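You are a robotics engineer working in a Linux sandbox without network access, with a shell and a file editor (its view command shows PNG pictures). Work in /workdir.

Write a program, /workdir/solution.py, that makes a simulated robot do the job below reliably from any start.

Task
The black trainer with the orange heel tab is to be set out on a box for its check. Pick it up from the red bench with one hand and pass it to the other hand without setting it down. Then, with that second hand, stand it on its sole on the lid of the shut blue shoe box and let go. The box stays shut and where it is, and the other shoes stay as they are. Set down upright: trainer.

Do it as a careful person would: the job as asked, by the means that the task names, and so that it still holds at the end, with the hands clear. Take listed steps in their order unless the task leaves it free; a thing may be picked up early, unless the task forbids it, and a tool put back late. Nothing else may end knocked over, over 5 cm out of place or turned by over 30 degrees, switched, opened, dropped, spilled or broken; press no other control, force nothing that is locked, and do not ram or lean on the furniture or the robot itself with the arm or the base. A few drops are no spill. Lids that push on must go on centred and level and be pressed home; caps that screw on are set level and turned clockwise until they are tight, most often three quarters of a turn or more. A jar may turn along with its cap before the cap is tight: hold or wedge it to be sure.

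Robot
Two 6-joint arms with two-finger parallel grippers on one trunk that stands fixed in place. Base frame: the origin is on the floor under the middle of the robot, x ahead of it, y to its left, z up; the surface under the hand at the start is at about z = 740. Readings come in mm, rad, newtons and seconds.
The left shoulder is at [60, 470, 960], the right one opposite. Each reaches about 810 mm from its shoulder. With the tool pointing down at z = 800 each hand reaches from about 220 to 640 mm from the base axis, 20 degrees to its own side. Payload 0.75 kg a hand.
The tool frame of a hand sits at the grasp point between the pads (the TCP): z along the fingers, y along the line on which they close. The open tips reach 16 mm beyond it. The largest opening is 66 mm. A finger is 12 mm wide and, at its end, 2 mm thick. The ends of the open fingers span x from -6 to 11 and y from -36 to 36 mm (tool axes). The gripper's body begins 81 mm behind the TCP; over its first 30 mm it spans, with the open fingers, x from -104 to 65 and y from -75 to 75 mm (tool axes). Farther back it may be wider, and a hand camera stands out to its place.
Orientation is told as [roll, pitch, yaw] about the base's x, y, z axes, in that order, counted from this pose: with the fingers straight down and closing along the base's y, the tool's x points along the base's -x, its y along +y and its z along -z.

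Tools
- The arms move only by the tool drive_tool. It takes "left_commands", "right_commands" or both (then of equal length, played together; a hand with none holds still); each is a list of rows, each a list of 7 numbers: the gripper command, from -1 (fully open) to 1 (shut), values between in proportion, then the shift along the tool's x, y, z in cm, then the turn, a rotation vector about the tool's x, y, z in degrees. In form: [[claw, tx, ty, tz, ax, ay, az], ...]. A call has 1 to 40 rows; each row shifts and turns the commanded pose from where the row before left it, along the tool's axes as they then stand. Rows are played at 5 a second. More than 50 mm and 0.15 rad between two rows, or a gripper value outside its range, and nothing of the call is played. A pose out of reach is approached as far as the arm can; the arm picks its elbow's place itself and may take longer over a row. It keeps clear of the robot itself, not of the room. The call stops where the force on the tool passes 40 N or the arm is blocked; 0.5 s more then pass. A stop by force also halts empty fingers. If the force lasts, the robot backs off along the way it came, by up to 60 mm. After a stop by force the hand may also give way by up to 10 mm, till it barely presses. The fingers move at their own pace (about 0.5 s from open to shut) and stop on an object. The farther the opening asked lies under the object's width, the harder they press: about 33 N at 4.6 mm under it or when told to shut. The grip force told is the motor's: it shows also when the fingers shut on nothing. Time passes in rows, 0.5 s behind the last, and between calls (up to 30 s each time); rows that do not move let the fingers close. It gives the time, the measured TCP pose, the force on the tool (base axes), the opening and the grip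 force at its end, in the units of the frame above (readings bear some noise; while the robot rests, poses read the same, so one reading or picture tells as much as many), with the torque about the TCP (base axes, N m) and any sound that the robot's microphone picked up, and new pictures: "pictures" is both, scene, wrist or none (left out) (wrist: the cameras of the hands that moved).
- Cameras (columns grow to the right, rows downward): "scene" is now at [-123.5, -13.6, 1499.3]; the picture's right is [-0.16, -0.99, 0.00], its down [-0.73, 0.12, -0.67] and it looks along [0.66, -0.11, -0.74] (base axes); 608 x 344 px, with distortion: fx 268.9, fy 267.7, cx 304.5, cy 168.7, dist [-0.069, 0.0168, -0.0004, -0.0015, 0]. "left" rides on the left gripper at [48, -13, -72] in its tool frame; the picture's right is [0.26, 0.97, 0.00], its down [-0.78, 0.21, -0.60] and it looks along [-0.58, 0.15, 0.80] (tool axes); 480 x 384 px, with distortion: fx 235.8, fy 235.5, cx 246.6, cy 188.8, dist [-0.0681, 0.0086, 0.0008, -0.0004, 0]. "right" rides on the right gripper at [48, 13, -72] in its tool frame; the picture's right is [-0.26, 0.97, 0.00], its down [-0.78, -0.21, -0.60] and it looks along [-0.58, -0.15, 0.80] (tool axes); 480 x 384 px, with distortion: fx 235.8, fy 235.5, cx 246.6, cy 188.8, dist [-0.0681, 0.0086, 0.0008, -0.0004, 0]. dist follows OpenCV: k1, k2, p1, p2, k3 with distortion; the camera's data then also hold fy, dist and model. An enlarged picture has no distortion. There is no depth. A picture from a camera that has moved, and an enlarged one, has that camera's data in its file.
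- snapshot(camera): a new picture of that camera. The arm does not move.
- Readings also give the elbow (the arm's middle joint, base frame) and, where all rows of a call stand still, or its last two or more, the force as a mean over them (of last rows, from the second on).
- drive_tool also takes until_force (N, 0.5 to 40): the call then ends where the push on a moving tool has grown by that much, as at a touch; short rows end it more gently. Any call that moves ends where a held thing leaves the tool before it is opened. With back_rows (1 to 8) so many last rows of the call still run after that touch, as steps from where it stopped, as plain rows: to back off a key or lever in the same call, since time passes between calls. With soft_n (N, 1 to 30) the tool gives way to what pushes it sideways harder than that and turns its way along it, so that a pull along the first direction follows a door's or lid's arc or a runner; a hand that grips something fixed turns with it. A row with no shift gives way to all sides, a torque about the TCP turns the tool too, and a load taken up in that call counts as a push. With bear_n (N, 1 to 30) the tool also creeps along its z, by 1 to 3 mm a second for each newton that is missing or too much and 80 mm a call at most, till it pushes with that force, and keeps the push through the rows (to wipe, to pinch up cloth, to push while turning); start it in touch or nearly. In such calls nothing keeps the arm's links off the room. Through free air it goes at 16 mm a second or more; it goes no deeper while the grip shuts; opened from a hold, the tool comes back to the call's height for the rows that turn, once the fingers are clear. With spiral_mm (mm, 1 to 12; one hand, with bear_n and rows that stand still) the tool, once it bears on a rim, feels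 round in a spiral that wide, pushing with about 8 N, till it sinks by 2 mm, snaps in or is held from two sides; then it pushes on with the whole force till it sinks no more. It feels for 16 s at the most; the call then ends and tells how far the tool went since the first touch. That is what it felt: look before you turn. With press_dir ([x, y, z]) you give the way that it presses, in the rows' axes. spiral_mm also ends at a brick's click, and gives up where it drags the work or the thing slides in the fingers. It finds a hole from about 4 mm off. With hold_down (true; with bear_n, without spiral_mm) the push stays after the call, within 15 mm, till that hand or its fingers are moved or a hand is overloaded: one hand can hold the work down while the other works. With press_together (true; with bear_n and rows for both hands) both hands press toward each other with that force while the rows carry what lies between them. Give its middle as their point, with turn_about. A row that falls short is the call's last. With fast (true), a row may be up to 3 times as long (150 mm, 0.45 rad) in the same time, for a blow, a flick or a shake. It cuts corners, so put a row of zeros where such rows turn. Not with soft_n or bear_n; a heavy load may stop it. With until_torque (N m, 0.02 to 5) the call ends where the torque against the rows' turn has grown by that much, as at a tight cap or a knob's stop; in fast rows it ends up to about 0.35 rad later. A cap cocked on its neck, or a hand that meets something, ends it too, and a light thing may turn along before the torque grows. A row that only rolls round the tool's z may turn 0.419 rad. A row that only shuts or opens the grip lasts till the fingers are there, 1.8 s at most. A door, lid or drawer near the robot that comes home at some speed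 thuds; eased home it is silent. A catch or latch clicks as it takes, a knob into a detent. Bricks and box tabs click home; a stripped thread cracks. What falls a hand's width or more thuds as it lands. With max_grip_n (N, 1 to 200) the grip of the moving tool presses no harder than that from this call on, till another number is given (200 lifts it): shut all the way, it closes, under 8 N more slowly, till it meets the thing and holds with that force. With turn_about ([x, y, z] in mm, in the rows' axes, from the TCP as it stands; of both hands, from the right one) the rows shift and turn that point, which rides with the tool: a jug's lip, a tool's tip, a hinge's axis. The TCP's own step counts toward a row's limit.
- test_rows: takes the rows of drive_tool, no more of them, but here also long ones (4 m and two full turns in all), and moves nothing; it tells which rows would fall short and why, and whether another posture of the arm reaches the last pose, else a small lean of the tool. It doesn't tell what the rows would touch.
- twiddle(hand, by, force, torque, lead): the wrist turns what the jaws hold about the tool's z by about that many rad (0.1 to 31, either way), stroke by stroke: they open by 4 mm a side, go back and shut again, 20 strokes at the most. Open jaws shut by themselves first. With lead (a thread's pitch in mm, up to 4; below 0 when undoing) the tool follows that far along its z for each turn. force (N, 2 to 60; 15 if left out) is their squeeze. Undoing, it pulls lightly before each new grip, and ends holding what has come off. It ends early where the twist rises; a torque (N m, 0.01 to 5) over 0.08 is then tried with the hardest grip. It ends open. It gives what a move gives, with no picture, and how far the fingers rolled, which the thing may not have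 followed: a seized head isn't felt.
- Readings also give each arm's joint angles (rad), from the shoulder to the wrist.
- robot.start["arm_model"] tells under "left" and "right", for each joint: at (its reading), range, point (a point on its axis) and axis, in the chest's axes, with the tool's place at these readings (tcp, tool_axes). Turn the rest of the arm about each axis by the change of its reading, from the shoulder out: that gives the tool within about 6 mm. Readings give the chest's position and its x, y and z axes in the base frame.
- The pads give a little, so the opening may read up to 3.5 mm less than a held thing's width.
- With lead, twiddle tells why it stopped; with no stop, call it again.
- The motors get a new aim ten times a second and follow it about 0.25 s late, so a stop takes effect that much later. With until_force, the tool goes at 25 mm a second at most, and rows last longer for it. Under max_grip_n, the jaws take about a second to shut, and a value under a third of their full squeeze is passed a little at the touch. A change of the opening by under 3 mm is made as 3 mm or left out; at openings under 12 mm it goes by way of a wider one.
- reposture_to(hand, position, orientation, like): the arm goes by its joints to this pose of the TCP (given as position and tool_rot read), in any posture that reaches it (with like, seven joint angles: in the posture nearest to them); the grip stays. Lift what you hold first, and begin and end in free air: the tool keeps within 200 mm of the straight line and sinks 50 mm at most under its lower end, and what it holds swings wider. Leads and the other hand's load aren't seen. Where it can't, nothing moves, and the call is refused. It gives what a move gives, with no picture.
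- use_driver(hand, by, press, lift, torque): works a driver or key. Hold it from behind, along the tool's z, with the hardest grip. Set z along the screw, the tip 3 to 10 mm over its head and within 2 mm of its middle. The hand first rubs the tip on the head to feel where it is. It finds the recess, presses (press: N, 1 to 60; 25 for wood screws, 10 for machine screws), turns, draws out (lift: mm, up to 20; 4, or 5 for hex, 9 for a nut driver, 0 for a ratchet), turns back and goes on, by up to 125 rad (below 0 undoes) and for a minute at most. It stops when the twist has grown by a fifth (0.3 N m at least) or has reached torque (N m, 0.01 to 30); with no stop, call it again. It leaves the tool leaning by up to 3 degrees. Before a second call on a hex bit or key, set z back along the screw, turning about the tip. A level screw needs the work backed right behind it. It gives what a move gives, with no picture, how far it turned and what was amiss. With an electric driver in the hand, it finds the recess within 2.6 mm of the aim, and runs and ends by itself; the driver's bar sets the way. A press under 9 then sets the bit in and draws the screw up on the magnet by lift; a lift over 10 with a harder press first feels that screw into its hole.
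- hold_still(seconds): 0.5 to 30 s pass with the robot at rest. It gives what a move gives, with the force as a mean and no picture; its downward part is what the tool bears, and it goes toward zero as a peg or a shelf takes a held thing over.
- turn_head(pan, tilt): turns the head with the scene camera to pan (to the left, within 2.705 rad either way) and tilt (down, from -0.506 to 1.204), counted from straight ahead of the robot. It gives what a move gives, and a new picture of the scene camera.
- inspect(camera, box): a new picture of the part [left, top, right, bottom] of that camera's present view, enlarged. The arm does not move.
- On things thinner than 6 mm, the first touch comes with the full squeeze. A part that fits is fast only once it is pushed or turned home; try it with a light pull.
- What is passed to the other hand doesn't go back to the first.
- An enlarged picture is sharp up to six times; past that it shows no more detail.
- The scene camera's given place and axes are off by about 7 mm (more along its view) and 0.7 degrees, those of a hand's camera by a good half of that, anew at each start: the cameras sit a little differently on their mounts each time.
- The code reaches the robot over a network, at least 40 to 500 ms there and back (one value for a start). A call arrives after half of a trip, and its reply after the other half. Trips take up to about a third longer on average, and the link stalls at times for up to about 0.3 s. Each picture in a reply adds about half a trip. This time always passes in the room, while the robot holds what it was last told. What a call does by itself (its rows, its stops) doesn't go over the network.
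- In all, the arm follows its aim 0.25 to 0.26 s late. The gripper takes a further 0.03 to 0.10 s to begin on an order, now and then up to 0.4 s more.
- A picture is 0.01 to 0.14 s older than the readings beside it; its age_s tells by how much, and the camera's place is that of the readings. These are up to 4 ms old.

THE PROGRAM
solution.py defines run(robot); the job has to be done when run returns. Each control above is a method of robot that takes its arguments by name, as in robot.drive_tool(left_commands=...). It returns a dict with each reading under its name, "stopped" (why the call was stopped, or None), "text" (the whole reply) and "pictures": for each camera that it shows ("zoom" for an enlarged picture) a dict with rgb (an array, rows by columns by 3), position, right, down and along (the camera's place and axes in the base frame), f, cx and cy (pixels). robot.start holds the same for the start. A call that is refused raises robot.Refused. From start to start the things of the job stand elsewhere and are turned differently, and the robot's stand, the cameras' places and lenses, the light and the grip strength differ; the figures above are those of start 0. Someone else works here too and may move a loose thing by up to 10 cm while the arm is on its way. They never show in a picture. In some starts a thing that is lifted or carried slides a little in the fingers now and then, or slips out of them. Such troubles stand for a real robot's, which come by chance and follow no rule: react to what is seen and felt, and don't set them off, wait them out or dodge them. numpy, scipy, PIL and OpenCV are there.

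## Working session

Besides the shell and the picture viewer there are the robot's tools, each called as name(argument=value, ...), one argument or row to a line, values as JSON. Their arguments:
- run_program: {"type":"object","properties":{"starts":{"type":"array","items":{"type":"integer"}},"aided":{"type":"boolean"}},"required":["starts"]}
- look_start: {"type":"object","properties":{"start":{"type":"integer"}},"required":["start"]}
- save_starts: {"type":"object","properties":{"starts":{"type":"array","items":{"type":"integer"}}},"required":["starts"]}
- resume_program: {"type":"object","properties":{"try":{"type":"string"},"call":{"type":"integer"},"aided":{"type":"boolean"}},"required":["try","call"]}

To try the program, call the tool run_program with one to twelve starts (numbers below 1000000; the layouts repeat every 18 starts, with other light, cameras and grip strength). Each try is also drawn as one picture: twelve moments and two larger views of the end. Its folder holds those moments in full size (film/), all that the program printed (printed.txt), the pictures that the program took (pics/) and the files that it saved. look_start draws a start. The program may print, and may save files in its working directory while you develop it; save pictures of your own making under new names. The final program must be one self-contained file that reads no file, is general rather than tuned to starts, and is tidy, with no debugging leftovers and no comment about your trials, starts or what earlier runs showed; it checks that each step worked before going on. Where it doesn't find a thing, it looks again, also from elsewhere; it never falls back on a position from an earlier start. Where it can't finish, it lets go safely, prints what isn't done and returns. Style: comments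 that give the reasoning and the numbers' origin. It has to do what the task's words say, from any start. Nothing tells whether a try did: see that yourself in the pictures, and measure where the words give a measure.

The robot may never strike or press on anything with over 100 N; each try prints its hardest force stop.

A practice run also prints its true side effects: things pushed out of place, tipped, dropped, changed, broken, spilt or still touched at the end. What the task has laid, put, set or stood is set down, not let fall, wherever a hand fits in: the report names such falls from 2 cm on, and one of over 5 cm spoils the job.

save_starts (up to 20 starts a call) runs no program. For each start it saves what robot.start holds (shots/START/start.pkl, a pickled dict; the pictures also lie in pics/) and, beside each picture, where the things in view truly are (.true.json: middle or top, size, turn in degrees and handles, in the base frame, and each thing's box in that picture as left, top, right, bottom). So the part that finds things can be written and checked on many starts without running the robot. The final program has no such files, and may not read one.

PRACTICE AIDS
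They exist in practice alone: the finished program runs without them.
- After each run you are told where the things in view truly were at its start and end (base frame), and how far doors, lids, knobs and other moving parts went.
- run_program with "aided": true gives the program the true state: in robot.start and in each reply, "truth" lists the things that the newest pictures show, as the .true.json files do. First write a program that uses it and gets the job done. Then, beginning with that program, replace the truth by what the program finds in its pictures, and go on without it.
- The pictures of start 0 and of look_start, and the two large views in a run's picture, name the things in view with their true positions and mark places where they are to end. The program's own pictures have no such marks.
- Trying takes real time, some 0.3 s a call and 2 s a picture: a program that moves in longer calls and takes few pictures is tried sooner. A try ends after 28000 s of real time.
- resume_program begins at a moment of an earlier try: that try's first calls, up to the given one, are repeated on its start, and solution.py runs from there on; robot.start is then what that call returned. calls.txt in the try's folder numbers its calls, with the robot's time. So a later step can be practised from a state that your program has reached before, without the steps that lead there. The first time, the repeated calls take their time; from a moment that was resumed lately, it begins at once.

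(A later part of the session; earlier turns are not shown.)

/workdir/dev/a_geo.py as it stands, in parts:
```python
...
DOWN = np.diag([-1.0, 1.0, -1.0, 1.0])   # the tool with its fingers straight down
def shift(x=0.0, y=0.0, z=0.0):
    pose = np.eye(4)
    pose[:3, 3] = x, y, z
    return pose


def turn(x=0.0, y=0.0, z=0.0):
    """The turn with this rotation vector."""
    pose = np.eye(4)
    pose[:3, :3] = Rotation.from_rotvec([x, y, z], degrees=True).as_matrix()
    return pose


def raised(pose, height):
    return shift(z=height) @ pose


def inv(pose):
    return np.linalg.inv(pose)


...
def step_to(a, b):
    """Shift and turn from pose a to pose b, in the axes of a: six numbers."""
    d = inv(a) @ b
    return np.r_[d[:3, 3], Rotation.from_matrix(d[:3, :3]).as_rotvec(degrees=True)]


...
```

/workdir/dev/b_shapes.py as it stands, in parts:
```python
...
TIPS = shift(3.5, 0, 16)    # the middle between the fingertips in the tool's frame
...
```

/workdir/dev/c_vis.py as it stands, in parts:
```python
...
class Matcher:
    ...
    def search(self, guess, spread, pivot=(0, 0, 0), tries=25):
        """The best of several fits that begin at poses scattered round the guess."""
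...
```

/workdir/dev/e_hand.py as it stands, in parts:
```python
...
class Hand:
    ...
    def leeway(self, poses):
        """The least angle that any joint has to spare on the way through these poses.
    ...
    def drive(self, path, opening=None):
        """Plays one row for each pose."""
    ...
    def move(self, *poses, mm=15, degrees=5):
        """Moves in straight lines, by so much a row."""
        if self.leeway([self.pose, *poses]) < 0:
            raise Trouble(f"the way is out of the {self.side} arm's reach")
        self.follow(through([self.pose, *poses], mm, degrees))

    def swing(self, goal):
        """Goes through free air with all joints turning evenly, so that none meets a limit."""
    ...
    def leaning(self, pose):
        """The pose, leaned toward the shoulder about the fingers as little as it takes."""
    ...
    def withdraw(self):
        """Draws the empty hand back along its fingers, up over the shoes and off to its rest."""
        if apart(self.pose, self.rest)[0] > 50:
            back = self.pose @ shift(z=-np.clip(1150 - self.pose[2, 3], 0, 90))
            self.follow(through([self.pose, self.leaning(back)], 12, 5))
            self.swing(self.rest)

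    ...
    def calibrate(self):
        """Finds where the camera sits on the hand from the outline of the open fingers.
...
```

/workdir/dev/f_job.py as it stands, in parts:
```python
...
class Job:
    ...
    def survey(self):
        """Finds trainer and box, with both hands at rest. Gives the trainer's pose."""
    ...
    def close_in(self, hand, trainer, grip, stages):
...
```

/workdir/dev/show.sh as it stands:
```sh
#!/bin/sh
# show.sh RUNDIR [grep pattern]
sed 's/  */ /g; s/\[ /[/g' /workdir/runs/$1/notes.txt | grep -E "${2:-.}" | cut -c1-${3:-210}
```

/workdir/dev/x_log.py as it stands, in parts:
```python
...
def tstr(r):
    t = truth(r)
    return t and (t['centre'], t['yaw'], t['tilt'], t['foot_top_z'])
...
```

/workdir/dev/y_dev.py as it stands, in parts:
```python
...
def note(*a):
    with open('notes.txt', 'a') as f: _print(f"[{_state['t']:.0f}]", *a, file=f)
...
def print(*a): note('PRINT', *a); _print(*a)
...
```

```bash
cd /workdir && ls runs/019_start39 | head -20; ls runs/019_start39/film; dev/show.sh 019_start39 "m0|RESULT" 200 | head -40; cat dev/mont.py
```

```text
calls.txt
film
film.png
m001.jpg
m002.jpg
m003.jpg
m004.jpg
m005.jpg
m006.jpg
m007.jpg
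m008.jpg
m009.jpg
m010.jpg
m011.jpg
m012.jpg
m013.jpg
m014.jpg
m015.jpg
m016.jpg
m017.jpg
00_0s.png
01_16s.png
02_37s.png
03_54s.png
04_73s.png
05_93s.png
06_114s.png
07_136s.png
08_166s.png
09_190s.png
10_230s.png
11_255s.png
[4] m001 fing 157 0.91 [4.2 -1.7 -6.4] ypr [0.4 -0. -0.1] moved [4.4 -1.6 -6.3 -0.1 -0. 0.4] 
[8] m002 fing 159 1.00 [1.3 -3.4 -1.5] ypr [-0.1 0.1 0.1] moved [1.3 -3.4 -1.6 0.1 0.1 -0.1] 
[9] m003 shoe 185 0.97 [357.4 77.2 726.6] ypr [142. -0.5 0.2] moved [-3.9 -10. -13.4 0.2 -0.5 2. ] ([371.0, 83.0, 792.0], 143.0, 0, [740.0, 844.0])
[9] m004 shoe 92 0.20 [354. 65. 742.4] ypr [-27.7 -0.3 0.2] moved [9.1 -1.5 2.4 0.2 -0.3 12.3] ([371.0, 83.0, 792.0], 143.0, 0, [740.0, 844.0])
[9] m005 box 201 0.94 [499.2 -204.2 725.5] ypr [0.2 0.7 -0.3] moved [-1. -1.5 -4.7 0. 0.3 0.1] 
[16] m006 shoe 89 0.99 [369.4 72.3 741.4] ypr [143.4 0.3 0.4] moved [-11.6 -6.9 16.6 0.2 0.8 1.5] 
[18] m007 shoe 13 -0.37 [366.6 69.3 743.3] ypr [143.5 0.2 0.3] moved [0.4 4. 1.8 -0.1 -0.1 0.1] 
[18] RESULT 52 20 the trainer is not where the left hand expects it
[30] m008 shoe 184 0.98 [420.7 11.3 726.8] ypr [142. -0.7 0.2] moved [-5.9 -7.2 -13.2 0.2 -0.8 -8. ] ([436.0, 16.0, 792.0], 143.0, 0, [740.0, 844.0])
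[30] m009 shoe 105 0.17 [421.7 -2.9 741.1] ypr [-27.9 -0.1 0. ] moved [13.9 -4.6 1.1 0. -0.1 2.1] ([436.0, 16.0, 792.0], 143.0, 0, [740.0, 844.0])
[30] m010 box 202 0.95 [499.6 -204.5 725.1] ypr [-179.8 -0.7 0.3] moved [0.9 1.9 -4.9 0.1 -0.2 0.1] 
[37] m011 shoe 64 0.83 [435.6 6.7 743.8] ypr [142.9 -0.7 -0.9] moved [-14.4 -6.4 17.1 -1.1 -0. 0.9] 
[39] m012 shoe 31 0.94 [435.5 9.9 743. ] ypr [143. -0.1 -1.5] moved [2.6 -2.3 0.6 -0.6 0.7 0.2] 
[41] m013 shoe 36 0.82 [434.7 13.4 744.1] ypr [143.2 0.5 -2.1] moved [3.2 -2.2 2.3 -0.6 0.6 0.2] 
[43] m014 shoe 54 0.95 [434.1 12.7 743.4] ypr [143.5 0.4 -1.8] moved [-0.1 0.1 -1. 0.3 -0.2 0.3] 
[44] RESULT 52 20 stopped in row 4 (left hand): the force on the tool passed its limit at 40 N (the readings are from after the stop); the commanded pose is now the measured one
[55] m015 shoe 184 0.98 [420.7 11.3 726.9] ypr [142. -0.7 0.2] moved [-5.9 -7.2 -13.1 0.2 -0.8 -8. ] ([436.0, 16.0, 792.0], 143.0, 0, [740.0, 844.0])
[55] m016 shoe 100 0.17 [421.3 -2.7 741.3] ypr [-28. -0.2 0. ] moved [13.4 -4.6 1.3 0. -0.2 2. ] ([436.0, 16.0, 792.0], 143.0, 0, [740.0, 844.0])
[55] m017 box 203 0.95 [499.6 -204.5 725.1] ypr [0.2 0.6 -0.3] moved [-1.1 -1.7 -4.7 -0. 0.3 0.1] 
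[62] m018 shoe 63 0.94 [434.7 8.7 747.3] ypr [142.2 0.1 -0.4] moved [-11.6 -6.4 22.5 -0.6 0.8 0.2] 
[64] m019 shoe 37 1.00 [434.9 12.5 745.8] ypr [142.4 0.8 -0.9] moved [2.7 -3. 0. -0.5 0.7 0.2] 
[66] m020 shoe 46 0.98 [434.9 13.9 744.8] ypr [142.6 1.3 -1.1] moved [1.3 -1.4 0.1 -0.2 0.5 0.2] 
[68] m021 shoe 62 1.00 [433.3 15. 746. ] ypr [142.5 0.8 -0.2] moved [1.5 -0.5 0.3 0.9 -0.5 -0.1] 
[69] m022 shoe 64 0.94 [432.6 15. 748. ] ypr [142.6 0.6 0.2] moved [0.3 -0.1 1.5 0.4 -0.2 0.1] 
[71] m023 shoe 53 0.78 [433.6 16.1 748.9] ypr [142.6 0.2 0.8] moved [-0.5 -2.1 0.1 0.6 -0.4 0. ] 
[73] m024 shoe 74 0.97 [433.8 17.4 747.2] ypr [142.7 0.1 1.1] moved [0.6 -1.7 -1.9 0.3 -0.1 0.1] 
[75] m025 shoe 83 0.96 [434.3 17.4 748.2] ypr [143.1 -0.1 1.5] moved [-0.6 -1.4 0.7 0.4 -0.2 0.4] 
[77] m026 shoe 80 0.96 [434.3 17.3 748.4] ypr [143.3 -0.1 1.5] moved [-0.1 -0.4 0.1 0.1 -0. 0.2] 
[79] m027 shoe 80 0.94 [434.7 17.2 748.1] ypr [143.5 -0.1 1.5] moved [-0.3 -0.5 -0.2 -0. 0.1 0.2] 
[81] m028 shoe 79 0.94 [434.4 16.6 748.3] ypr [143.7 -0.1 1.6] moved [-0.1 0.1 0.2 0. 0. 0.3] 
[83] m029 shoe 81 0.96 [434.8 16.5 748.3] ypr [143.8 -0. 1.5] moved [-0.3 -0.2 0. -0. 0. 0. ] 
[83] RESULT 47 20 the left hand does not come to its place on the trainer
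[94] m030 shoe 189 0.99 [425.9 16.9 727.1] ypr [139.5 -0.7 0.2] moved [-10.1 -9.7 -12.9 0.2 -0.7 -0.4] ([442.0, 22.0, 792.0], 140.0, 0, [740.0, 844.0])
[94] m031 shoe 97 0.10 [426.3 2.6 741.2] ypr [-29.6 -0.3 0.3] moved [19.5 -1.1 1.2 0.3 -0.3 10.4] ([442.0, 22.0, 792.0], 140.0, 0, [740.0, 844.0])
[94] m032 box 203 0.95 [499.5 -204.5 725.2] ypr [-179.8 -0.7 0.3] moved [1. 1.8 -4.8 0.1 -0.2 0.1] 
[101] m033 shoe 58 0.86 [442.4 17.4 746.5] ypr [138.4 0. -0.6] moved [-11.2 -7.7 21.2 -0.8 0.7 -1.2] 
[103] m034 shoe 38 1.00 [443. 20.8 745.4] ypr [138.3 -0. -0.4] moved [1.8 -2.9 -1.3 0.2 -0.1 -0.1] 
[105] m035 shoe 47 1.00 [442.3 22.3 745.6] ypr [138.5 0.3 -0.5] moved [1.8 -1. 1. -0.1 0.4 0.2] 
[107] m036 shoe 55 0.80 [439.9 22.7 748.5] ypr [138.7 0.2 -0.2] moved [1.9 0.6 2.6 0.3 -0.1 0.2] 
[108] m037 shoe 57 1.00 [440.3 22.4 748.9] ypr [138.7 0. 0.1] moved [-0.6 -0.5 0.1 0.3 -0.1 0.1] 
import sys
from PIL import Image, ImageDraw
out=sys.argv[1]; cols=int(sys.argv[2]); fs=sys.argv[3:]
sc=1.0
if fs[0].startswith('x'): sc=float(fs[0][1:]); fs=fs[1:]
g=1.0
if fs[0].startswith('g'): g=float(fs[0][1:]); fs=fs[1:]
ims=[Image.open(f).convert('RGB') for f in fs]
ims=[i.resize((int(i.width*sc),int(i.height*sc)),Image.LANCZOS).point(lambda v:255*(v/255)**g) for i in ims]
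w=max(i.width for i in ims);h=max(i.height for i in ims)
M=Image.new('RGB',(w*cols,h*((len(ims)+cols-1)//cols)))
for k,(i,f) in enumerate(zip(ims,fs)):
    ImageDraw.Draw(i).text((3,3),'/'.join(f.split('/')[-3::2]) if f.count('/')>=2 else f,fill=(255,255,0))
    M.paste(i,(k%cols*w,k//cols*h))
M.save(out)
```

```bash
cd /workdir && python dev/mont.py /tmp/m.png 3 runs/019_start39/film/04_73s.png runs/019_start39/film/06_114s.png runs/019_start39/m022.jpg runs/019_start39/m024.jpg runs/019_start39/m025.jpg runs/019_start39/m029.jpg
```

```text
(no output)
```

View /tmp/m.png

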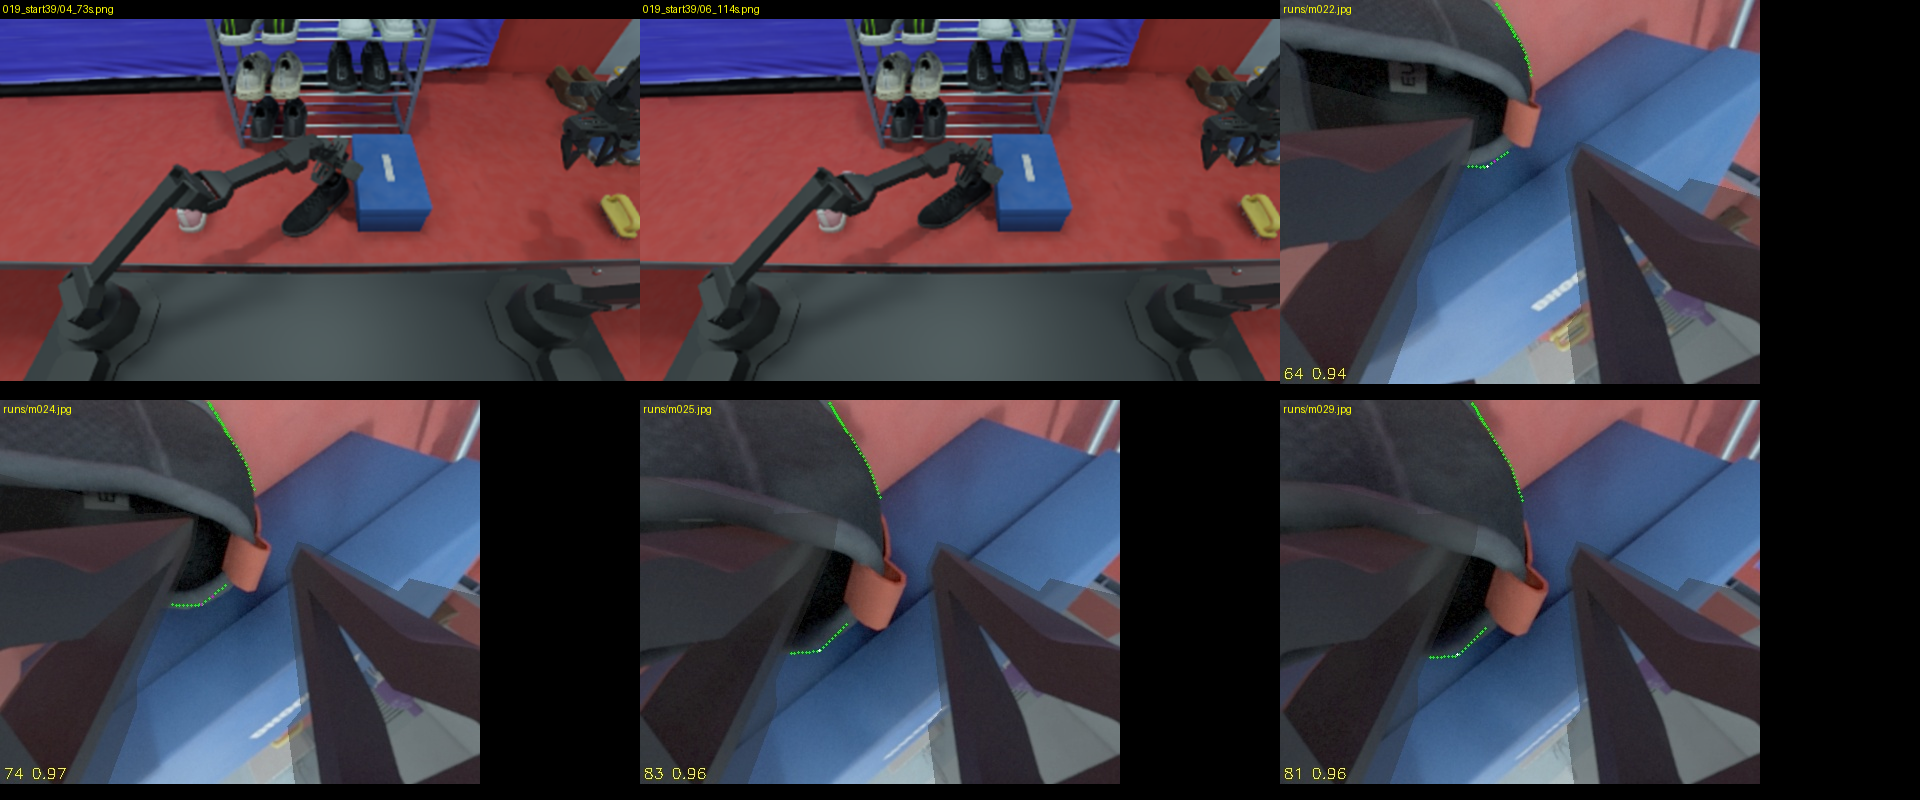

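```bash
cd /workdir/dev && cat e2.py e4.py e5.py e6.py | cut -c1-200; cat ../runs/019_start39/calls.txt | head -5; python -c "
import json,glob
for f in glob.glob('../shots/1/**/*scene*.true.json',recursive=True):
    x=json.load(open(f))
    for t in (x if isinstance(x,list) else x['things']): print(t)
"
```

```text
def run(robot):
    b=Bot(robot)
    b.keep('start',robot.start)
    sc=robot.start['pictures']['scene']
    S,_=shoe_truth(robot.start)
    things=[t for t in robot.start['truth']]
    def zoom(P,half,tag):
        u,v=project(sc,P)[0]
        r=robot.inspect(camera='scene',box=[int(u-half),int(v-half*0.566),int(u+half),int(v+half*0.566)])
        r.update({k:v for k,v in b.r.items() if k not in r})
        b.keep(tag,r)
    A=Arm(robot.start,'left')
    C=inv(b.at('left'))@cam_pose(robot.start['pictures']['left'])
    def rep(T):
        q=A.ik(T)
        b.r=robot.reposture_to(hand='left',position=T[:3,3].tolist(),orientation=Rot.from_matrix(T[:3,:3]@DOWN).as_euler('xyz').tolist(),like=np.insert(q,2,0).tolist())
        b.cmd['left']=T
        print('rep',b.r['time'],fmt(T),fmt(b.at('left')),b.r['stopped'])
    b.move(right=pose(DOWN,[300,-450,1090]),left=pose(DOWN,[330,400,1090]))
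    c=S[:3,3]+[0,0,45]
    zoom(c,75,'shoezoom')
    P=np.array([250,330,1000.])
    v=P-sc['position']; v/=np.linalg.norm(v)
    P=np.array([280,-30,1000.]); v=P+[0,70,0]-sc['position']; v/=np.linalg.norm(v)
    z=np.array([0,-1.,0]); z-=v*(z@v); z/=np.linalg.norm(z)
    R=np.array([-v,np.cross(z,-v),z]).T
    rep(pose(R,P))
    for ang,claw in [(0,-1),(0,0),(0,1),(45,-1),(90,-1),(90,1),(170,-1)]:
        b.claw['left']=claw
        b.move(left=pose(R@rot('z',ang),P),wait=3,pictures='wrist'); b.keep('gripwrist',b.r)
        zoom(P-z*80,85,'gripzoom')
    home=pose(DOWN,[330,250,1080])
    rep(home)
    body=np.array([[x,y,z,1] for x in(-104,0,75) for y in(-75,0,75) for z in(-81,-130)]+[[0,y,z,1] for y in(-40,40) for z in(16,-30)]+[[x,y,-220,1] for x in(-50,50) for y in(-50,50)]).T
    def clear(T):
        W=(T@body)[:3].T
        if W[:,2].min()<770 or W[:,0].max()>things[1]['centre'][0]+170: return False
        for t in things:
            L=np.abs((W-t['centre'])@rot('z',t['yaw']))-np.array(t['size'])/2
            if (L.max(1)<45).any(): return False
        return True
    d=np.array([0,(70-188.8)/235.5,1]); d/=np.linalg.norm(d)
    Fc=np.array([[1,0,0],np.cross(d,[1,0,0]),d]).T
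    for el in(8,25,50,70,89):
        for az in range(0,360,45 if el<60 else 90):
            u=S[:3,:3]@rot('z',az)@rot('y',-el)@[1,0,0]
            side=S[:3,:3]@rot('z',az)@[0,1,0]
            F=np.array([side,np.cross(-u,side),-u]).T
            rolls=(0,180,20,-20,160,200)
            if az%180==0 and el>40: rolls=(90,-90)+rolls
            for roll in rolls:
                T=pose(F@rot('z',roll)@Fc.T,c+u*290)@inv(C)
                U=T.copy(); U[2,3]=max(U[2,3],1030)
                if clear(T) and A.ok(T) and A.path_ok(T,U):
                    try: rep(U)
                    except robot.Refused as e: print(e); continue
                    b.keep('view',b.move(left=T,wait=2,pictures='wrist'))
                    print('view',el,az,roll)
                    b.move(left=U,verbose=False)
                    break
    b.save()
def run(robot):
    b=Bot(robot); h='left'
    b.keep('start',robot.start)
    A=Arm(robot.start,h)
    b.move(right=pose(DOWN,[300,-450,1090]),pictures='scene')
    def grasp(p,yaw,lean=0,side=0): return pose(rot('x',side)@rot('y',lean)@rot('z',yaw)@DOWN,p)@pose(p=[0,0,-16])
    for name,G,w in [('heel',grasp([-125,2,58],90,8),45),('side',grasp([-70,34,50],180,0,8),36),('side2',grasp([-50,-30,45],180,-30,-8),36),('collar',grasp([-100,3,68],180,0),66)]:
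        S,_=shoe_truth(b.r)
        print('=====',name)
        b.claw[h]=claw_for(w)
        T=S@G@pose(p=[0,0,-130])
        if not A.ok(T):
            G=G@pose(rot('z',180)); T=S@G@pose(p=[0,0,-130])
        q=A.ik(T)
        b.r=robot.reposture_to(hand='left',position=T[:3,3].tolist(),orientation=Rot.from_matrix(T[:3,:3]@DOWN).as_euler('xyz').tolist(),like=np.insert(q,2,0).tolist()); b.cmd[h]=T
        b.move(left=T,wait=1)
        for back in(70,35,0):
            r=b.keep('view',robot.snapshot(camera=h)); r.update({k:v for k,v in b.r.items() if k not in r})
            S,n1,n2=track(View(r['pictures'][h]),S); r['S']=S
            print('seen',n1,n2,fmt(S@pose(DOWN)),'tool in shoe',fmt(inv(S)@b.at(h)))
            settle(b,h,S@G@pose(p=[0,0,-back]),n=3 if back else 2)
        def show(tag):
            nonlocal S
            r=b.keep(tag,b.r)
            S,n1,n2=track(View(r['pictures'][h]),b.at(h)@inv(G),sa=8); r['S']=S
            print(tag,n1,n2,'tip in shoe',fmt(inv(S)@b.at(h)@pose(p=[0,0,16])),shoe_truth(r)[1])
        b.move(left=b.cmd[h],pictures='both'); show('down')
        b.claw[h]=1; b.move(left=b.cmd[h],wait=3,pictures='both'); show('shut')
        C=b.cmd[h].copy()
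        b.move(left=pose(p=[0,0,80])@C,step=12,wait=3,pictures='both'); show('lifted')
        u,v=project(b.r['pictures']['scene'],shoe_truth(b.r)[1]['centre'])[0]
        robot.inspect(camera='scene',box=[int(u-80),int(v-50),int(u+80),int(v+40)])
        b.move(left=pose(p=[-60,0,100])@C,step=30,verbose=False);b.move(left=pose(p=[0,0,80])@C,step=30,wait=20,pictures='both'); show('shaken')
        b.move(left=C,step=10,wait=2,pictures='both'); show('back')
        b.claw[h]=claw_for(w); b.move(left=C,wait=2)
        b.move(left=C@pose(p=[0,0,-140]),step=15,pictures='scene')
    b.save()
def grasp(p,yaw,lean=0,side=0): return pose(rot('x',side)@rot('y',lean)@rot('z',yaw)@DOWN,p)@pose(p=[0,0,-16])
def run(robot):
    b=Bot(robot)
    try: go(robot,b)
    finally: b.save()
def go(robot,b):
    b.keep('start',robot.start)
    A={h:Arm(robot.start,h) for h in('left','right')}
    def rep(h,T):
        q=A[h].ik(T); print(h,q)
        b.r=robot.reposture_to(hand=h,position=T[:3,3].tolist(),orientation=Rot.from_matrix(T[:3,:3]@DOWN).as_euler('xyz').tolist(),like=np.insert(q,2,0).tolist()); b.cmd[h]=T
        b.move(**{h:T},wait=1)
    def servo(h,S,G,backs):
        for back in backs:
            r=b.keep('view'+h,robot.snapshot(camera=h)); r.update({k:v for k,v in b.r.items() if k not in r})
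            S,n1,n2=track(View(r['pictures'][h]),S); r['S']=S
            print('seen',n1,n2,fmt(S@pose(DOWN)),'err',fmt(inv(S@G)@b.at(h)@pose(DOWN)))
            settle(b,h,S@G@pose(p=[0,0,-back]),n=3 if back else 2)
        return S
    def show(tag,h,G,zoom=False):
        r=b.keep(tag+h,b.r)
        S,n1,n2=track(View(r['pictures'][h]),b.at(h)@inv(G),sa=8); r['S']=S
        t=shoe_truth(r)[1]
        print(tag,n1,n2,'err',fmt(inv(S@G)@b.at(h)@pose(DOWN)),t and (t['centre'],t['yaw'],t['tilt']))
        if zoom:
            u,v=project(b.r['pictures']['scene'],(S[:3,3]+b.at(h)[:3,3])/2)[0]
            robot.inspect(camera='scene',box=[int(u-80),int(v-50),int(u+80),int(v+40)])
    b.move(right=pose(DOWN,[300,-450,1090]),pictures='scene')
    S,_=shoe_truth(b.r)
    G=grasp([-72,33,48],0,0,16)
    b.claw['left']=claw_for(32)
    rep('left',S@G@pose(p=[0,0,-130]))
    S=servo('left',S,G,(70,35,0))
    b.claw['left']=1; b.move(left=b.cmd['left'],wait=3,pictures='both'); show('shut','left',G)
    b.move(left=pose(p=[0,0,100])@b.cmd['left'],step=12,pictures='both'); show('lifted','left',G)
    H=pose(rot('z',-110)@rot('y',-35),[400,200,880])
    for tau,xt in [(10,90)]:
        G2=pose(rot('y',-tau)@np.array([[0,1,0],[0,0,-1],[-1,0,0]]).T,[xt,-3,28])@pose(p=[0,0,-16])
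        if not A['right'].ok(H@G2): G2=G2@pose(rot('z',180))
        print(A['left'].path_ok(b.cmd['left'],H@G))
        b.move(left=H@G,step=20,turn=5,wait=3,pictures='both'); show('offered','left',G)
        rep('right',H@G2@pose(p=[0,0,-150]))
        S=servo('right',b.at('left')@inv(G),G2,(90,55,25,0))
        b.move(right=b.cmd['right'],pictures='both'); show('in','right',G2,True)
        b.claw['right']=1; b.move(right=b.cmd['right'],wait=3,pictures='both'); show('shut','right',G2)
        b.claw['left']=claw_for(32); b.move(left=b.cmd['left'],wait=3)
        b.move(left=b.cmd['left']@pose(p=[0,0,-100]),step=10)
        b.move(right=b.cmd['right'],pictures='both'); show('alone','right',G2,True)
        b.move(left=pose(b.cmd['left'][:3,:3],[330,480,1100]))
        for pitch,z in[(20,840),(5,900)]:
            H=pose(rot('z',-130)@rot('y',-pitch),[420,220,z+40])
            b.move(right=H@G2,step=15,turn=4,wait=3,pictures='both'); show('pitch%d'%pitch,'right',G2,True)
        for i in range(3):
            b.move(right=pose(p=[-60,-60,60])@H@G2,step=30,verbose=False); b.move(right=H@G2,step=30,wait=30,pictures='both'); show('shaken','right',G2)

def heel_grip(z, lean, flip):
    x = np.interp(z, [50, 74], [-127, -120])
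    return shift(x, 1.5, z) @ turn(y=lean) @ turn(z=90 * flip) @ DOWN @ inv(TIPS)

def zoom(robot, scene, points, hands):
    px = scene.project(points)
    lo, hi = np.maximum(px.min(0) - 18, 0), np.minimum(px.max(0) + 18, [608, 344])
    r = robot.inspect(camera='scene', box=[int(v) for v in (*lo, *hi)])
    v = View(r['pictures']['zoom'])
    hid = sum(v.mask(grown(gripper(h.width), 8), h.pose) for h in hands)
    return v, hid, r

def run(robot):
    R = dict(robot.start); L, Rt = Hand(robot, R, 'left'), Hand(robot, R, 'right')
    print(apart(L.pose_at(L.joints(L.pose)), L.pose))
    L.swing(shift(300, 560, 1090) @ DOWN); Rt.swing(shift(300, -480, 1090) @ DOWN)
    print(L.calibrate(), Rt.calibrate(), step_to(L.told_mount, L.mount), step_to(Rt.told_mount, Rt.mount))
    r = robot.turn_head(pan=0.0, tilt=0.9); scene = View(r['pictures']['scene'])
    for z, lean in [(68, 22), (58, 20), (48, 18), (40, 18)]:
        S = true_pose(robot.snapshot(camera='scene'))
        G = max((heel_grip(z, lean, f) for f in (1, -1)), key=lambda G: L.leeway([S @ G]))
        print('=====', z, lean)
        L.opening = 40
        L.swing(S @ G @ shift(z=-130))
        for back in (80, 104 - z + 8, 0):
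            v, hid = L.look()
            m = Matcher(v, TRAINER, v.dark | v.orange, v.value, hid).search(S, (15, 15, 10, 3, 3, 4), (-100, 0, 50))
            S = m.pose
            print('seen', m.count, round(m.score, 2), fmt(S), 'err', step_to(S @ G, L.pose))
            L.reach(S @ G @ shift(z=-back), tries=3 if back else 2)
        X = inv(G)
        def show(tag):
            nonlocal X
            v, hid = L.look()
            m = Matcher(v, TRAINER, v.dark | v.orange, v.value, hid).search(L.pose @ X, (5, 5, 5, 5, 5, 5), (-120, 0, 70), tries=8)
            X = inv(L.pose) @ m.pose
            v, hid, r = zoom(robot, scene, apply(m.pose, np.vstack(RINGS)), [L])
            m2 = Matcher(v, TRAINER, v.dark | v.orange, v.value, hid).search(m.pose, (15, 15, 15, 6, 6, 6), (-120, 0, 70))
            print(tag, R['time'], 'w', L.width, m.count, round(m.score, 2), 'tip', (inv(m.pose) @ L.pose @ TIPS)[:3, 3], 'err', step_to(m.pose @ G, L.pose), '\n      wrist', fmt(m.pose), 'scene', v.rg
        show('down')
        L.grip(0); show('shut')
        C = L.aim.copy()
        try:
            L.move(shift(z=70) @ C, mm=12); show('lifted')
            for i in range(2):
                L.move(shift(-60, 0, 90) @ C, shift(z=70) @ C, mm=30); L.drive([L.aim] * 30); show('shaken')
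            L.move(C, mm=10)
        except Trouble as e: print(e)
        L.grip(36)
        L.move(C @ shift(z=-140), mm=15)
1 4.3 s drive_tool
2 4.4 s snapshot
3 7.6 s drive_tool
4 7.7 s snapshot
5 9.1 s turn_head
{'name': 'orange-tabbed trainer', 'centre': [542.0, 379.0, 792.0], 'size': [278.0, 99.0, 104.0], 'yaw': 149.0, 'tilt': 0, 'foot_top_z': [740.0, 844.0], 'box': [225, 80, 296, 138]}
{'name': 'box lid', 'centre': [460.0, -24.0, 842.0], 'size': [319.0, 199.0, 36.0], 'yaw': 0.0, 'tilt': 0, 'foot_top_z': [824.0, 860.0], 'box': [332, 95, 417, 199]}
{'name': 'shoe box', 'centre': [460.0, -24.0, 798.0], 'size': [311.0, 191.0, 116.0], 'yaw': 0.0, 'tilt': 0, 'foot_top_z': [740.0, 856.0], 'box': [331, 182, 404, 213]}
{'name': 'gym shoe', 'centre': [420.0, 574.0, 790.0], 'size': [242.0, 90.0, 100.0], 'yaw': 0.0, 'tilt': 0, 'foot_top_z': [740.0, 840.0], 'box': [166, 101, 218, 157]}
```

```bash
cd /workdir && python - <<'P'
import re,glob,numpy as np
for f in sorted(glob.glob('runs/01[2-9]_*/notes.txt')):
    P=[]
    for l in open(f):
        m=re.search(r'^\[(\d+)\].*\(\[([-\d.]+), ([-\d.]+), 792.0\], ([-\d.]+), 0',l)
        if m:
            p=tuple(map(float,m.groups()[1:]))
            if not P or np.abs(np.subtract(P[-1][1],p)).max()>12: P.append((int(m[1]),p))
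    if len(P)>1: print(f[5:-10],P[:3], np.round(np.hypot(*np.subtract(P[1][1],P[0][1])[:2])))
P
python - <<'P'
import json,glob
for s in range(18):
    t={}
    for f in glob.glob(f'/workdir/shots/{s}/**/*.true.json',recursive=True):
        x=json.load(open(f))
        for y in (x if isinstance(x,list) else x['things']): t[y['name']]=y
    print(s,*[(k[:12],v['centre'],v['yaw']) for k,v in t.items() if k!='shoe box'])
P
```

```text
013_start13 [(10, (468.0, 113.0, 97.0)), (35, (461.0, 150.0, 96.0))] 38.0
013_start3 [(11, (371.0, 83.0, 143.0)), (31, (428.0, 33.0, 140.0))] 76.0
014_start0 [(13, (424.0, 211.0, 105.0)), (41, (348.0, 180.0, 107.0))] 82.0
014_start13 [(10, (468.0, 113.0, 97.0)), (33, (436.0, 193.0, 94.0))] 86.0
016_start24 [(11, (395.0, 296.0, -39.0)), (32, (438.0, 262.0, -42.0)), (65, (424.0, 279.0, -45.0))] 55.0
016_start29 [(8, (390.0, -12.0, -86.0)), (35, (453.0, 4.0, -87.0))] 65.0
017_start37 [(9, (542.0, 379.0, 149.0)), (28, (480.0, 370.0, 147.0)), (63, (585.0, 295.0, 163.0))] 63.0
017_start39 [(9, (371.0, 83.0, 143.0)), (28, (425.0, 29.0, 143.0)), (68, (486.0, 12.0, 144.0))] 76.0
017_start49 [(10, (468.0, 113.0, 97.0)), (33, (504.0, 158.0, 101.0))] 58.0
018_start26 [(9, (396.0, 371.0, -155.0)), (29, (396.0, 282.0, -154.0)), (249, (401.0, 295.0, -150.0))] 89.0
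018_start37 [(9, (542.0, 379.0, 149.0)), (273, (567.0, 353.0, 148.0))] 36.0
018_start39 [(9, (371.0, 83.0, 143.0)), (285, (374.0, 99.0, 155.0)), (317, (361.0, 116.0, 158.0))] 16.0
018_start45 [(10, (451.0, 269.0, -46.0)), (36, (375.0, 331.0, -47.0)), (315, (378.0, 362.0, -46.0))] 98.0
019_start24 [(10, (395.0, 296.0, -39.0)), (69, (451.0, 310.0, -42.0)), (218, (440.0, 331.0, -68.0))] 58.0
019_start26 [(9, (396.0, 371.0, -155.0)), (202, (451.0, 408.0, -165.0))] 66.0
019_start39 [(9, (371.0, 83.0, 143.0)), (30, (436.0, 16.0, 143.0)), (129, (460.0, 23.0, 129.0))] 93.0
019_start45 [(10, (451.0, 269.0, -46.0)), (69, (418.0, 314.0, -39.0)), (213, (431.0, 332.0, -47.0))] 56.0
0 ('orange-tabbe', [424.0, 211.0, 792.0], 105.0) ('box lid', [512.0, -150.0, 842.0], 0.0) ('gym shoe', [472.0, 448.0, 790.0], 0.0)
1 ('orange-tabbe', [542.0, 379.0, 792.0], 149.0) ('box lid', [460.0, -24.0, 842.0], 0.0) ('gym shoe', [420.0, 574.0, 790.0], 0.0)
2 ('orange-tabbe', [485.0, 216.0, 792.0], -64.0) ('box lid', [410.0, -97.0, 842.0], 0.0) ('gym shoe', [370.0, 501.0, 790.0], 0.0) ('trail shoe', [790.0, 118.0, 1017.0], -1.0) ('green-stripe', [781.0, 232.0, 1187.0], 0.0)
3 ('orange-tabbe', [371.0, 83.0, 792.0], 143.0) ('box lid', [511.0, -200.0, 842.0], 0.0) ('gym shoe', [471.0, 398.0, 790.0], 0.0)
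4 ('orange-tabbe', [414.0, 309.0, 792.0], -102.0) ('box lid', [410.0, -82.0, 842.0], 0.0) ('gym shoe', [370.0, 516.0, 790.0], 0.0)
5 ('orange-tabbe', [362.0, 286.0, 792.0], -44.0) ('box lid', [460.0, -12.0, 842.0], 0.0)
6 ('orange-tabbe', [395.0, 296.0, 792.0], -39.0) ('box lid', [510.0, -61.0, 842.0], 0.0) ('gym shoe', [470.0, 537.0, 790.0], 0.0)
7 ('orange-tabbe', [345.0, 154.0, 792.0], 110.0) ('box lid', [403.0, -150.0, 842.0], 0.0) ('gym shoe', [363.0, 448.0, 790.0], 0.0)
8 ('orange-tabbe', [396.0, 370.0, 792.0], -155.0) ('box lid', [460.0, -35.0, 842.0], 0.0)
9 ('orange-tabbe', [451.0, 269.0, 792.0], -46.0) ('box lid', [410.0, -69.0, 842.0], 0.0)
10 ('orange-tabbe', [392.0, 139.0, 792.0], 169.0) ('box lid', [460.0, -289.0, 842.0], 0.0) ('gym shoe', [420.0, 309.0, 790.0], 0.0)
11 ('orange-tabbe', [390.0, -12.0, 792.0], -86.0) ('box lid', [510.0, -333.0, 842.0], 0.0) ('gym shoe', [470.0, 265.0, 790.0], 0.0)
12 ('orange-tabbe', [357.0, 158.0, 792.0], 24.0) ('box lid', [460.0, -229.0, 842.0], 0.0)
13 ('orange-tabbe', [468.0, 113.0, 792.0], 97.0) ('box lid', [420.0, -200.0, 842.0], 0.0) ('gym shoe', [380.0, 398.0, 790.0], 0.0)
14 ('orange-tabbe', [421.0, 278.0, 792.0], 165.0) ('box lid', [460.0, -42.0, 842.0], 0.0) ('gym shoe', [420.0, 556.0, 790.0], 0.0)
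15 ('orange-tabbe', [371.0, 234.0, 792.0], -166.0) ('box lid', [460.0, -92.0, 842.0], 0.0)
16 ('orange-tabbe', [527.0, 217.0, 792.0], -45.0) ('box lid', [440.0, -150.0, 842.0], 0.0)
17 ('orange-tabbe', [381.0, 280.0, 792.0], -140.0) ('box lid', [460.0, -75.0, 842.0], 0.0) ('gym shoe', [420.0, 523.0, 790.0], 0.0)
```

```bash
cd /workdir/dev && cat > e9.py <<'E'

def run(robot):
    job = Job(robot)
    for hand in job.hands: hand.calibrate()
    hand = job.first
    trainer = job.survey()
    def tr(): 
        return tstr(robot.inspect(camera='scene', box=[100, 60, 400, 300]))
    sign = 1
    for x, z, lean, force in VARIANTS:
      try:
        grips = [shift(x, 3, z) @ turn(y=lean) @ turn(z=f) @ DOWN @ inv(TIPS) for f in (0, 180)]
        grips.sort(key=lambda grip: -hand.leeway([hand.leaning(trainer @ grip)]))
        grip = grips[0]
        hand.opening = 66; hand.squeeze = 200
        hand.swing(hand.leaning(trainer @ grip @ shift(20, 0, -150)))
        trainer = job.close_in(hand, trainer, grip, [((0, 0, -90), (10, 10, 15)), ((0, 0, -40), (8, 4, 8)), ((0, 0, 0), (10, 8, 25))])
        miss = step_to(hand.leaning(trainer @ grip), hand.pose); F = job.readings['left_force']
        hand.squeeze = force; hand.grip(0)
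        out = [f"w{hand.width} f{job.readings['left_grasp_force']}", tr()]
        at = hand.pose
        hand.move(shift(-50, 50) @ at, mm=10)
        out += ['drag', hand.width, tr()]
        hand.move(at, mm=10)
        out += ['back', hand.width, tr()]
        try:
            hand.move(raised(at, 25), mm=10); hand.drive([hand.aim] * 12)
            out += ['lift', hand.width, tr()]
            hand.move(raised(at, 3), mm=10)
        except Trouble as e: out.append('lost')
        note('RESULT', x, z, lean, force, miss[:3], F, *out)
        hand.squeeze = 200
        hand.grip(66)
        hand.move(hand.leaning(hand.pose @ shift(z=-90)))
      except Trouble as e:
        note('RESULT', z, lean, e); hand.grip(66); hand.withdraw(); trainer = job.survey()
VARIANTS = [(-10, 62, 0, 200), (-10, 62, 15, 10), (-30, 64, 15, 200), (-30, 56, 15, 200), (15, 58, 20, 200), (-100, 70, 20, 200)]
E
cat a_geo.py b_shapes.py c_vis.py d_find.py e_hand.py f_job.py e9.py x_log.py y_dev.py > ../solution.py
```

```text
(no output)
```

run_program(
  starts=[39,37,24],
  aided=true,
)

```text
start 39: the program ran to its end; ended at 175 s after 124 calls; force stops 1, the hardest at 47 N; side effects: none; picture: runs/020_start39/film.png
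truly, at the start (base frame, mm): orange-tabbed trainer middle [371.0, 83.0, 792.0], turned 143.0 degrees; box lid middle [511.0, -200.0, 842.0], turned 0.0 degrees; shoe box middle [511.0, -200.0, 798.0], turned 0.0 degrees; gym shoe middle [471.0, 398.0, 790.0], turned 0.0 degrees; panelled trainer middle [832.0, -206.0, 1184.0], turned 4.0 degrees
truly, at the end (base frame, mm): orange-tabbed trainer middle [325.0, 126.0, 792.0], turned 138.0 degrees; box lid middle [511.0, -200.0, 842.0], turned 0.0 degrees; shoe box middle [511.0, -200.0, 798.0], turned 0.0 degrees; gym shoe middle [471.0, 398.0, 790.0], turned 0.0 degrees

start 37: the program ran to its end; ended at 163 s after 116 calls; force stops 0; side effects: none; picture: runs/020_start37/film.png
truly, at the start (base frame, mm): orange-tabbed trainer middle [542.0, 379.0, 792.0], turned 149.0 degrees; box lid middle [460.0, -24.0, 842.0], turned 0.0 degrees; shoe box middle [460.0, -24.0, 798.0], turned 0.0 degrees
truly, at the end (base frame, mm): orange-tabbed trainer middle [526.0, 403.0, 792.0], turned 147.0 degrees; box lid middle [460.0, -24.0, 842.0], turned 0.0 degrees; trail shoe middle [838.0, 331.0, 1017.0], turned 1.0 degrees; mesh trainer middle [838.0, 321.0, 841.0], turned 1.0 degrees; trail shoe middle [840.0, 219.0, 1017.0], turned -1.0 degrees; mesh trainer middle [841.0, 208.0, 842.0], turned 1.0 degrees; gym shoe middle [415.0, 584.0, 790.0], turned -4.0 degrees; green-striped trainer middle [830.0, 332.0, 1187.0], turned 0.0 degrees; green-striped trainer middle [831.0, 219.0, 1186.0], turned -1.0 degrees; shoe rack middle [859.0, 100.0, 1090.0], turned -90.0 degrees; shoe box middle [460.0, -24.0, 798.0], turned 0.0 degrees; scrubbing brush middle [387.0, -829.0, 782.0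], turned -10.0 degrees; trail shoe middle [860.0, 31.0, 1016.0], turned 179.0 degrees

start 24: the program ran to its end; ended at 203 s after 129 calls; force stops 1, the hardest at 40 N; side effects: none; picture: runs/020_start24/film.png
truly, at the start (base frame, mm): orange-tabbed trainer middle [395.0, 296.0, 792.0], turned -39.0 degrees; box lid middle [510.0, -61.0, 842.0], turned 0.0 degrees; shoe box middle [510.0, -61.0, 798.0], turned 0.0 degrees
truly, at the end (base frame, mm): orange-tabbed trainer middle [320.0, 358.0, 792.0], turned -31.0 degrees; box lid middle [510.0, -61.0, 842.0], turned 0.0 degrees; gym shoe middle [470.0, 537.0, 790.0], turned 0.0 degrees; scrubbing brush middle [437.0, -830.0, 782.0], turned -10.0 degrees
```

```bash
cd /workdir && for s in 39 37 24; do echo == $s; dev/show.sh 020_start$s "RESULT|REPLY" 420; done
```

```text
== 39
[38] REPLY ["left joints allow a turn about the tool's z of: [3.316, -2.793]", 'stops so far: 1, the hardest at 47 N', 'stopped in row 5 (left hand): the force on the tool passed its limit at 47 N (the readings are from after the stop); the commanded pose is now the measured one']
[38] RESULT -10 62 0 200 [2.1 -2.5 -1.7] [1.4, -1.9, 3.5] w55.9 f26.6 ([370.0, 82.0, 792.0], 142.0, 0, [740.0, 844.0]) drag 55.0 ([326.0, 130.0, 792.0], 141.0, 0, [740.0, 844.0]) back 53.2 ([367.0, 82.0, 792.0], 143.0, 0, [740.0, 844.0]) lift 4.4 ([369.0, 82.0, 792.0], 143.0, 0, [740.0, 844.0]) lost
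[56] REPLY ["left joints allow a turn about the tool's z of: [3.491, -2.618]", 'stops so far: 1, the hardest at 47 N', 'stopped in row 8 (left hand): the held thing left the tool; the commanded pose is now the measured one']
[56] RESULT 62 15 stopped in row 8 (left hand): the held thing left the tool; the commanded pose is now the measured one
[89] REPLY ["left joints allow a turn about the tool's z of: [3.316, -2.618]", 'stops so far: 1, the hardest at 47 N', 'stopped in row 5 (left hand): the held thing left the tool; the commanded pose is now the measured one']
[89] RESULT -30 64 15 200 [1.5 -4.8 -4.1] [5.6, -9.5, 0.8] w56.1 f27.1 ([357.0, 94.0, 792.0], 139.0, 0, [740.0, 844.0]) drag 55.9 ([309.0, 144.0, 792.0], 139.0, 0, [740.0, 844.0]) back 55.9 ([355.0, 94.0, 792.0], 139.0, 0, [740.0, 844.0]) lost
[116] RESULT -30 56 15 200 [5.3 -2.3 -5.2] [-3.3, 5.1, -0.7] w61.6 f27.4 ([357.0, 95.0, 792.0], 139.0, 0, [740.0, 844.0]) drag 61.6 ([308.0, 146.0, 792.0], 139.0, 0, [740.0, 844.0]) back 61.6 ([355.0, 96.0, 792.0], 139.0, 0, [740.0, 844.0]) lift 61.6 ([356.0, 97.0, 810.0], 139.0, 0, [757.0, 862.0])
[133] REPLY ["left joints allow a turn about the tool's z of: [3.665, -2.443]", 'stops so far: 1, the hardest at 47 N', 'stopped in row 9 (left hand): the held thing left the tool; the commanded pose is now the measured one']
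[133] RESULT 58 20 stopped in row 9 (left hand): the held thing left the tool; the commanded pose is now the measured one
[171] RESULT -100 70 20 200 [-4.8 -1.7 1.2] [-4.2, 4.4, 0.5] w59.6 f27.1 ([325.0, 126.0, 792.0], 137.0, 0, [740.0, 844.0]) drag 59.6 ([279.0, 174.0, 792.0], 138.0, 0, [740.0, 844.0]) back 59.6 ([323.0, 126.0, 792.0], 137.0, 0, [740.0, 844.0]) lift 59.4 ([326.0, 127.0, 799.0], 137.0, 6, [733.0, 864.0])
== 37
[33] REPLY ["left joints allow a turn about the tool's z of: [2.618, -3.316]", 'stopped in row 7 (left hand): the held thing left the tool; the commanded pose is now the measured one']
[33] RESULT -10 62 0 200 [0.7 -2.1 -2. ] [-9.6, 2.3, 2.0] w54.8 f26.2 ([540.0, 378.0, 792.0], 149.0, 0, [740.0, 844.0]) drag 49.2 ([500.0, 416.0, 792.0], 147.0, 0, [740.0, 844.0]) back 47.4 ([542.0, 386.0, 792.0], 148.0, 0, [740.0, 844.0]) lost
[51] REPLY ["left joints allow a turn about the tool's z of: [2.443, -3.491]", 'stopped in row 7 (left hand): the held thing left the tool; the commanded pose is now the measured one']
[51] RESULT 62 15 stopped in row 7 (left hand): the held thing left the tool; the commanded pose is now the measured one
[81] REPLY ["left joints allow a turn about the tool's z of: [2.443, -3.491]", 'stopped in row 5 (left hand): the held thing left the tool; the commanded pose is now the measured one']
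[81] RESULT -30 64 15 200 [5.9 0.1 -1.6] [6.6, -0.7, 3.2] w57.0 f26.5 ([526.0, 400.0, 792.0], 147.0, 0, [740.0, 844.0]) drag 55.1 ([479.0, 440.0, 792.0], 147.0, 0, [740.0, 844.0]) back 52.9 ([527.0, 405.0, 792.0], 148.0, 0, [740.0, 844.0]) lost
[108] RESULT -30 56 15 200 [5.4 -0.5 -3.3] [1.6, -0.1, 0.0] w60.7 f25.8 ([528.0, 402.0, 792.0], 147.0, 0, [740.0, 844.0]) drag 60.7 ([479.0, 449.0, 792.0], 147.0, 0, [740.0, 844.0]) back 60.7 ([526.0, 403.0, 792.0], 147.0, 0, [740.0, 844.0]) lift 60.7 ([525.0, 403.0, 808.0], 147.0, 0, [756.0, 861.0])
[125] REPLY ["left joints allow a turn about the tool's z of: [2.094, -3.84]", 'stopped in row 3 (left hand): the held thing left the tool; the commanded pose is now the measured one']
[125] RESULT 58 20 stopped in row 3 (left hand): the held thing left the tool; the commanded pose is now the measured one
[159] RESULT -100 70 20 200 [-2. -0.6 2.5] [-10.5, 3.2, 1.2] w59.6 f26.6 ([524.0, 402.0, 792.0], 147.0, 0, [740.0, 844.0]) drag 59.6 ([477.0, 444.0, 792.0], 148.0, 0, [740.0, 844.0]) back 59.6 ([524.0, 405.0, 792.0], 147.0, 0, [740.0, 844.0]) lift 59.6 ([521.0, 403.0, 796.0], 146.0, 3, [736.0, 855.0])
== 24
[34] REPLY ["left joints allow a turn about the tool's z of: [2.793, -3.142]", 'stops so far: 1, the hardest at 40 N', 'stopped in row 4 (left hand): the force on the tool passed its limit at 40 N (the readings are from after the stop); the commanded pose is now the measured one']
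[34] RESULT 62 0 stopped in row 4 (left hand): the force on the tool passed its limit at 40 N (the readings are from after the stop); the commanded pose is now the measured one
[76] RESULT -10 62 15 10 [3.4 -0.7 4.4] [-4.5, 0.6, -0.3] w61.6 f9.3 ([351.0, 335.0, 792.0], -38.0, 0, [740.0, 844.0]) drag 61.6 ([300.0, 384.0, 792.0], -37.0, 0, [739.0, 845.0]) back 62.0 ([345.0, 346.0, 792.0], -38.0, 0, [740.0, 844.0]) lift 62.4 ([346.0, 335.0, 813.0], -38.0, 0, [760.0, 865.0])
[107] REPLY ["left joints allow a turn about the tool's z of: [2.967, -3.142]", 'stops so far: 1, the hardest at 40 N', 'stopped in row 2 (left hand): the held thing left the tool; the commanded pose is now the measured one']
[107] RESULT -30 64 15 200 [-2. 1.6 0.4] [6.6, -2.8, 1.1] w58.1 f32.7 ([347.0, 337.0, 792.0], -39.0, 0, [740.0, 844.0]) drag 57.7 ([298.0, 386.0, 792.0], -39.0, 1, [739.0, 845.0]) back 57.7 ([339.0, 345.0, 792.0], -40.0, 0, [740.0, 844.0]) lift 56.2 ([341.0, 337.0, 805.0], -38.0, 10, [731.0, 880.0]) lost
[140] RESULT -30 56 15 200 [-1.3 1.6 0.6] [-0.4, -0.4, -2.5] w62.4 f33.3 ([336.0, 343.0, 792.0], -39.0, 0, [740.0, 844.0]) drag 62.4 ([288.0, 392.0, 793.0], -39.0, 2, [737.0, 849.0]) back 62.4 ([336.0, 344.0, 792.0], -38.0, 0, [740.0, 844.0]) lift 62.4 ([337.0, 341.0, 815.0], -39.0, 0, [762.0, 867.0])
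[160] REPLY ["left joints allow a turn about the tool's z of: [2.967, -3.142]", 'stops so far: 1, the hardest at 40 N', 'stopped in row 6 (left hand): the held thing left the tool; the commanded pose is now the measured one']
[160] RESULT 58 20 stopped in row 6 (left hand): the held thing left the tool; the commanded pose is now the measured one
[198] RESULT -100 70 20 200 [-1.5 2. -4. ] [-4.2, 1.5, -2.3] w59.7 f33.4 ([318.0, 360.0, 792.0], -31.0, 0, [740.0, 844.0]) drag 59.7 ([292.0, 392.0, 802.0], -30.0, 5, [737.0, 867.0]) back 58.9 ([330.0, 350.0, 793.0], -31.0, 1, [738.0, 848.0]) lift 58.9 ([321.0, 356.0, 803.0], -31.0, 8, [732.0, 873.0])
```

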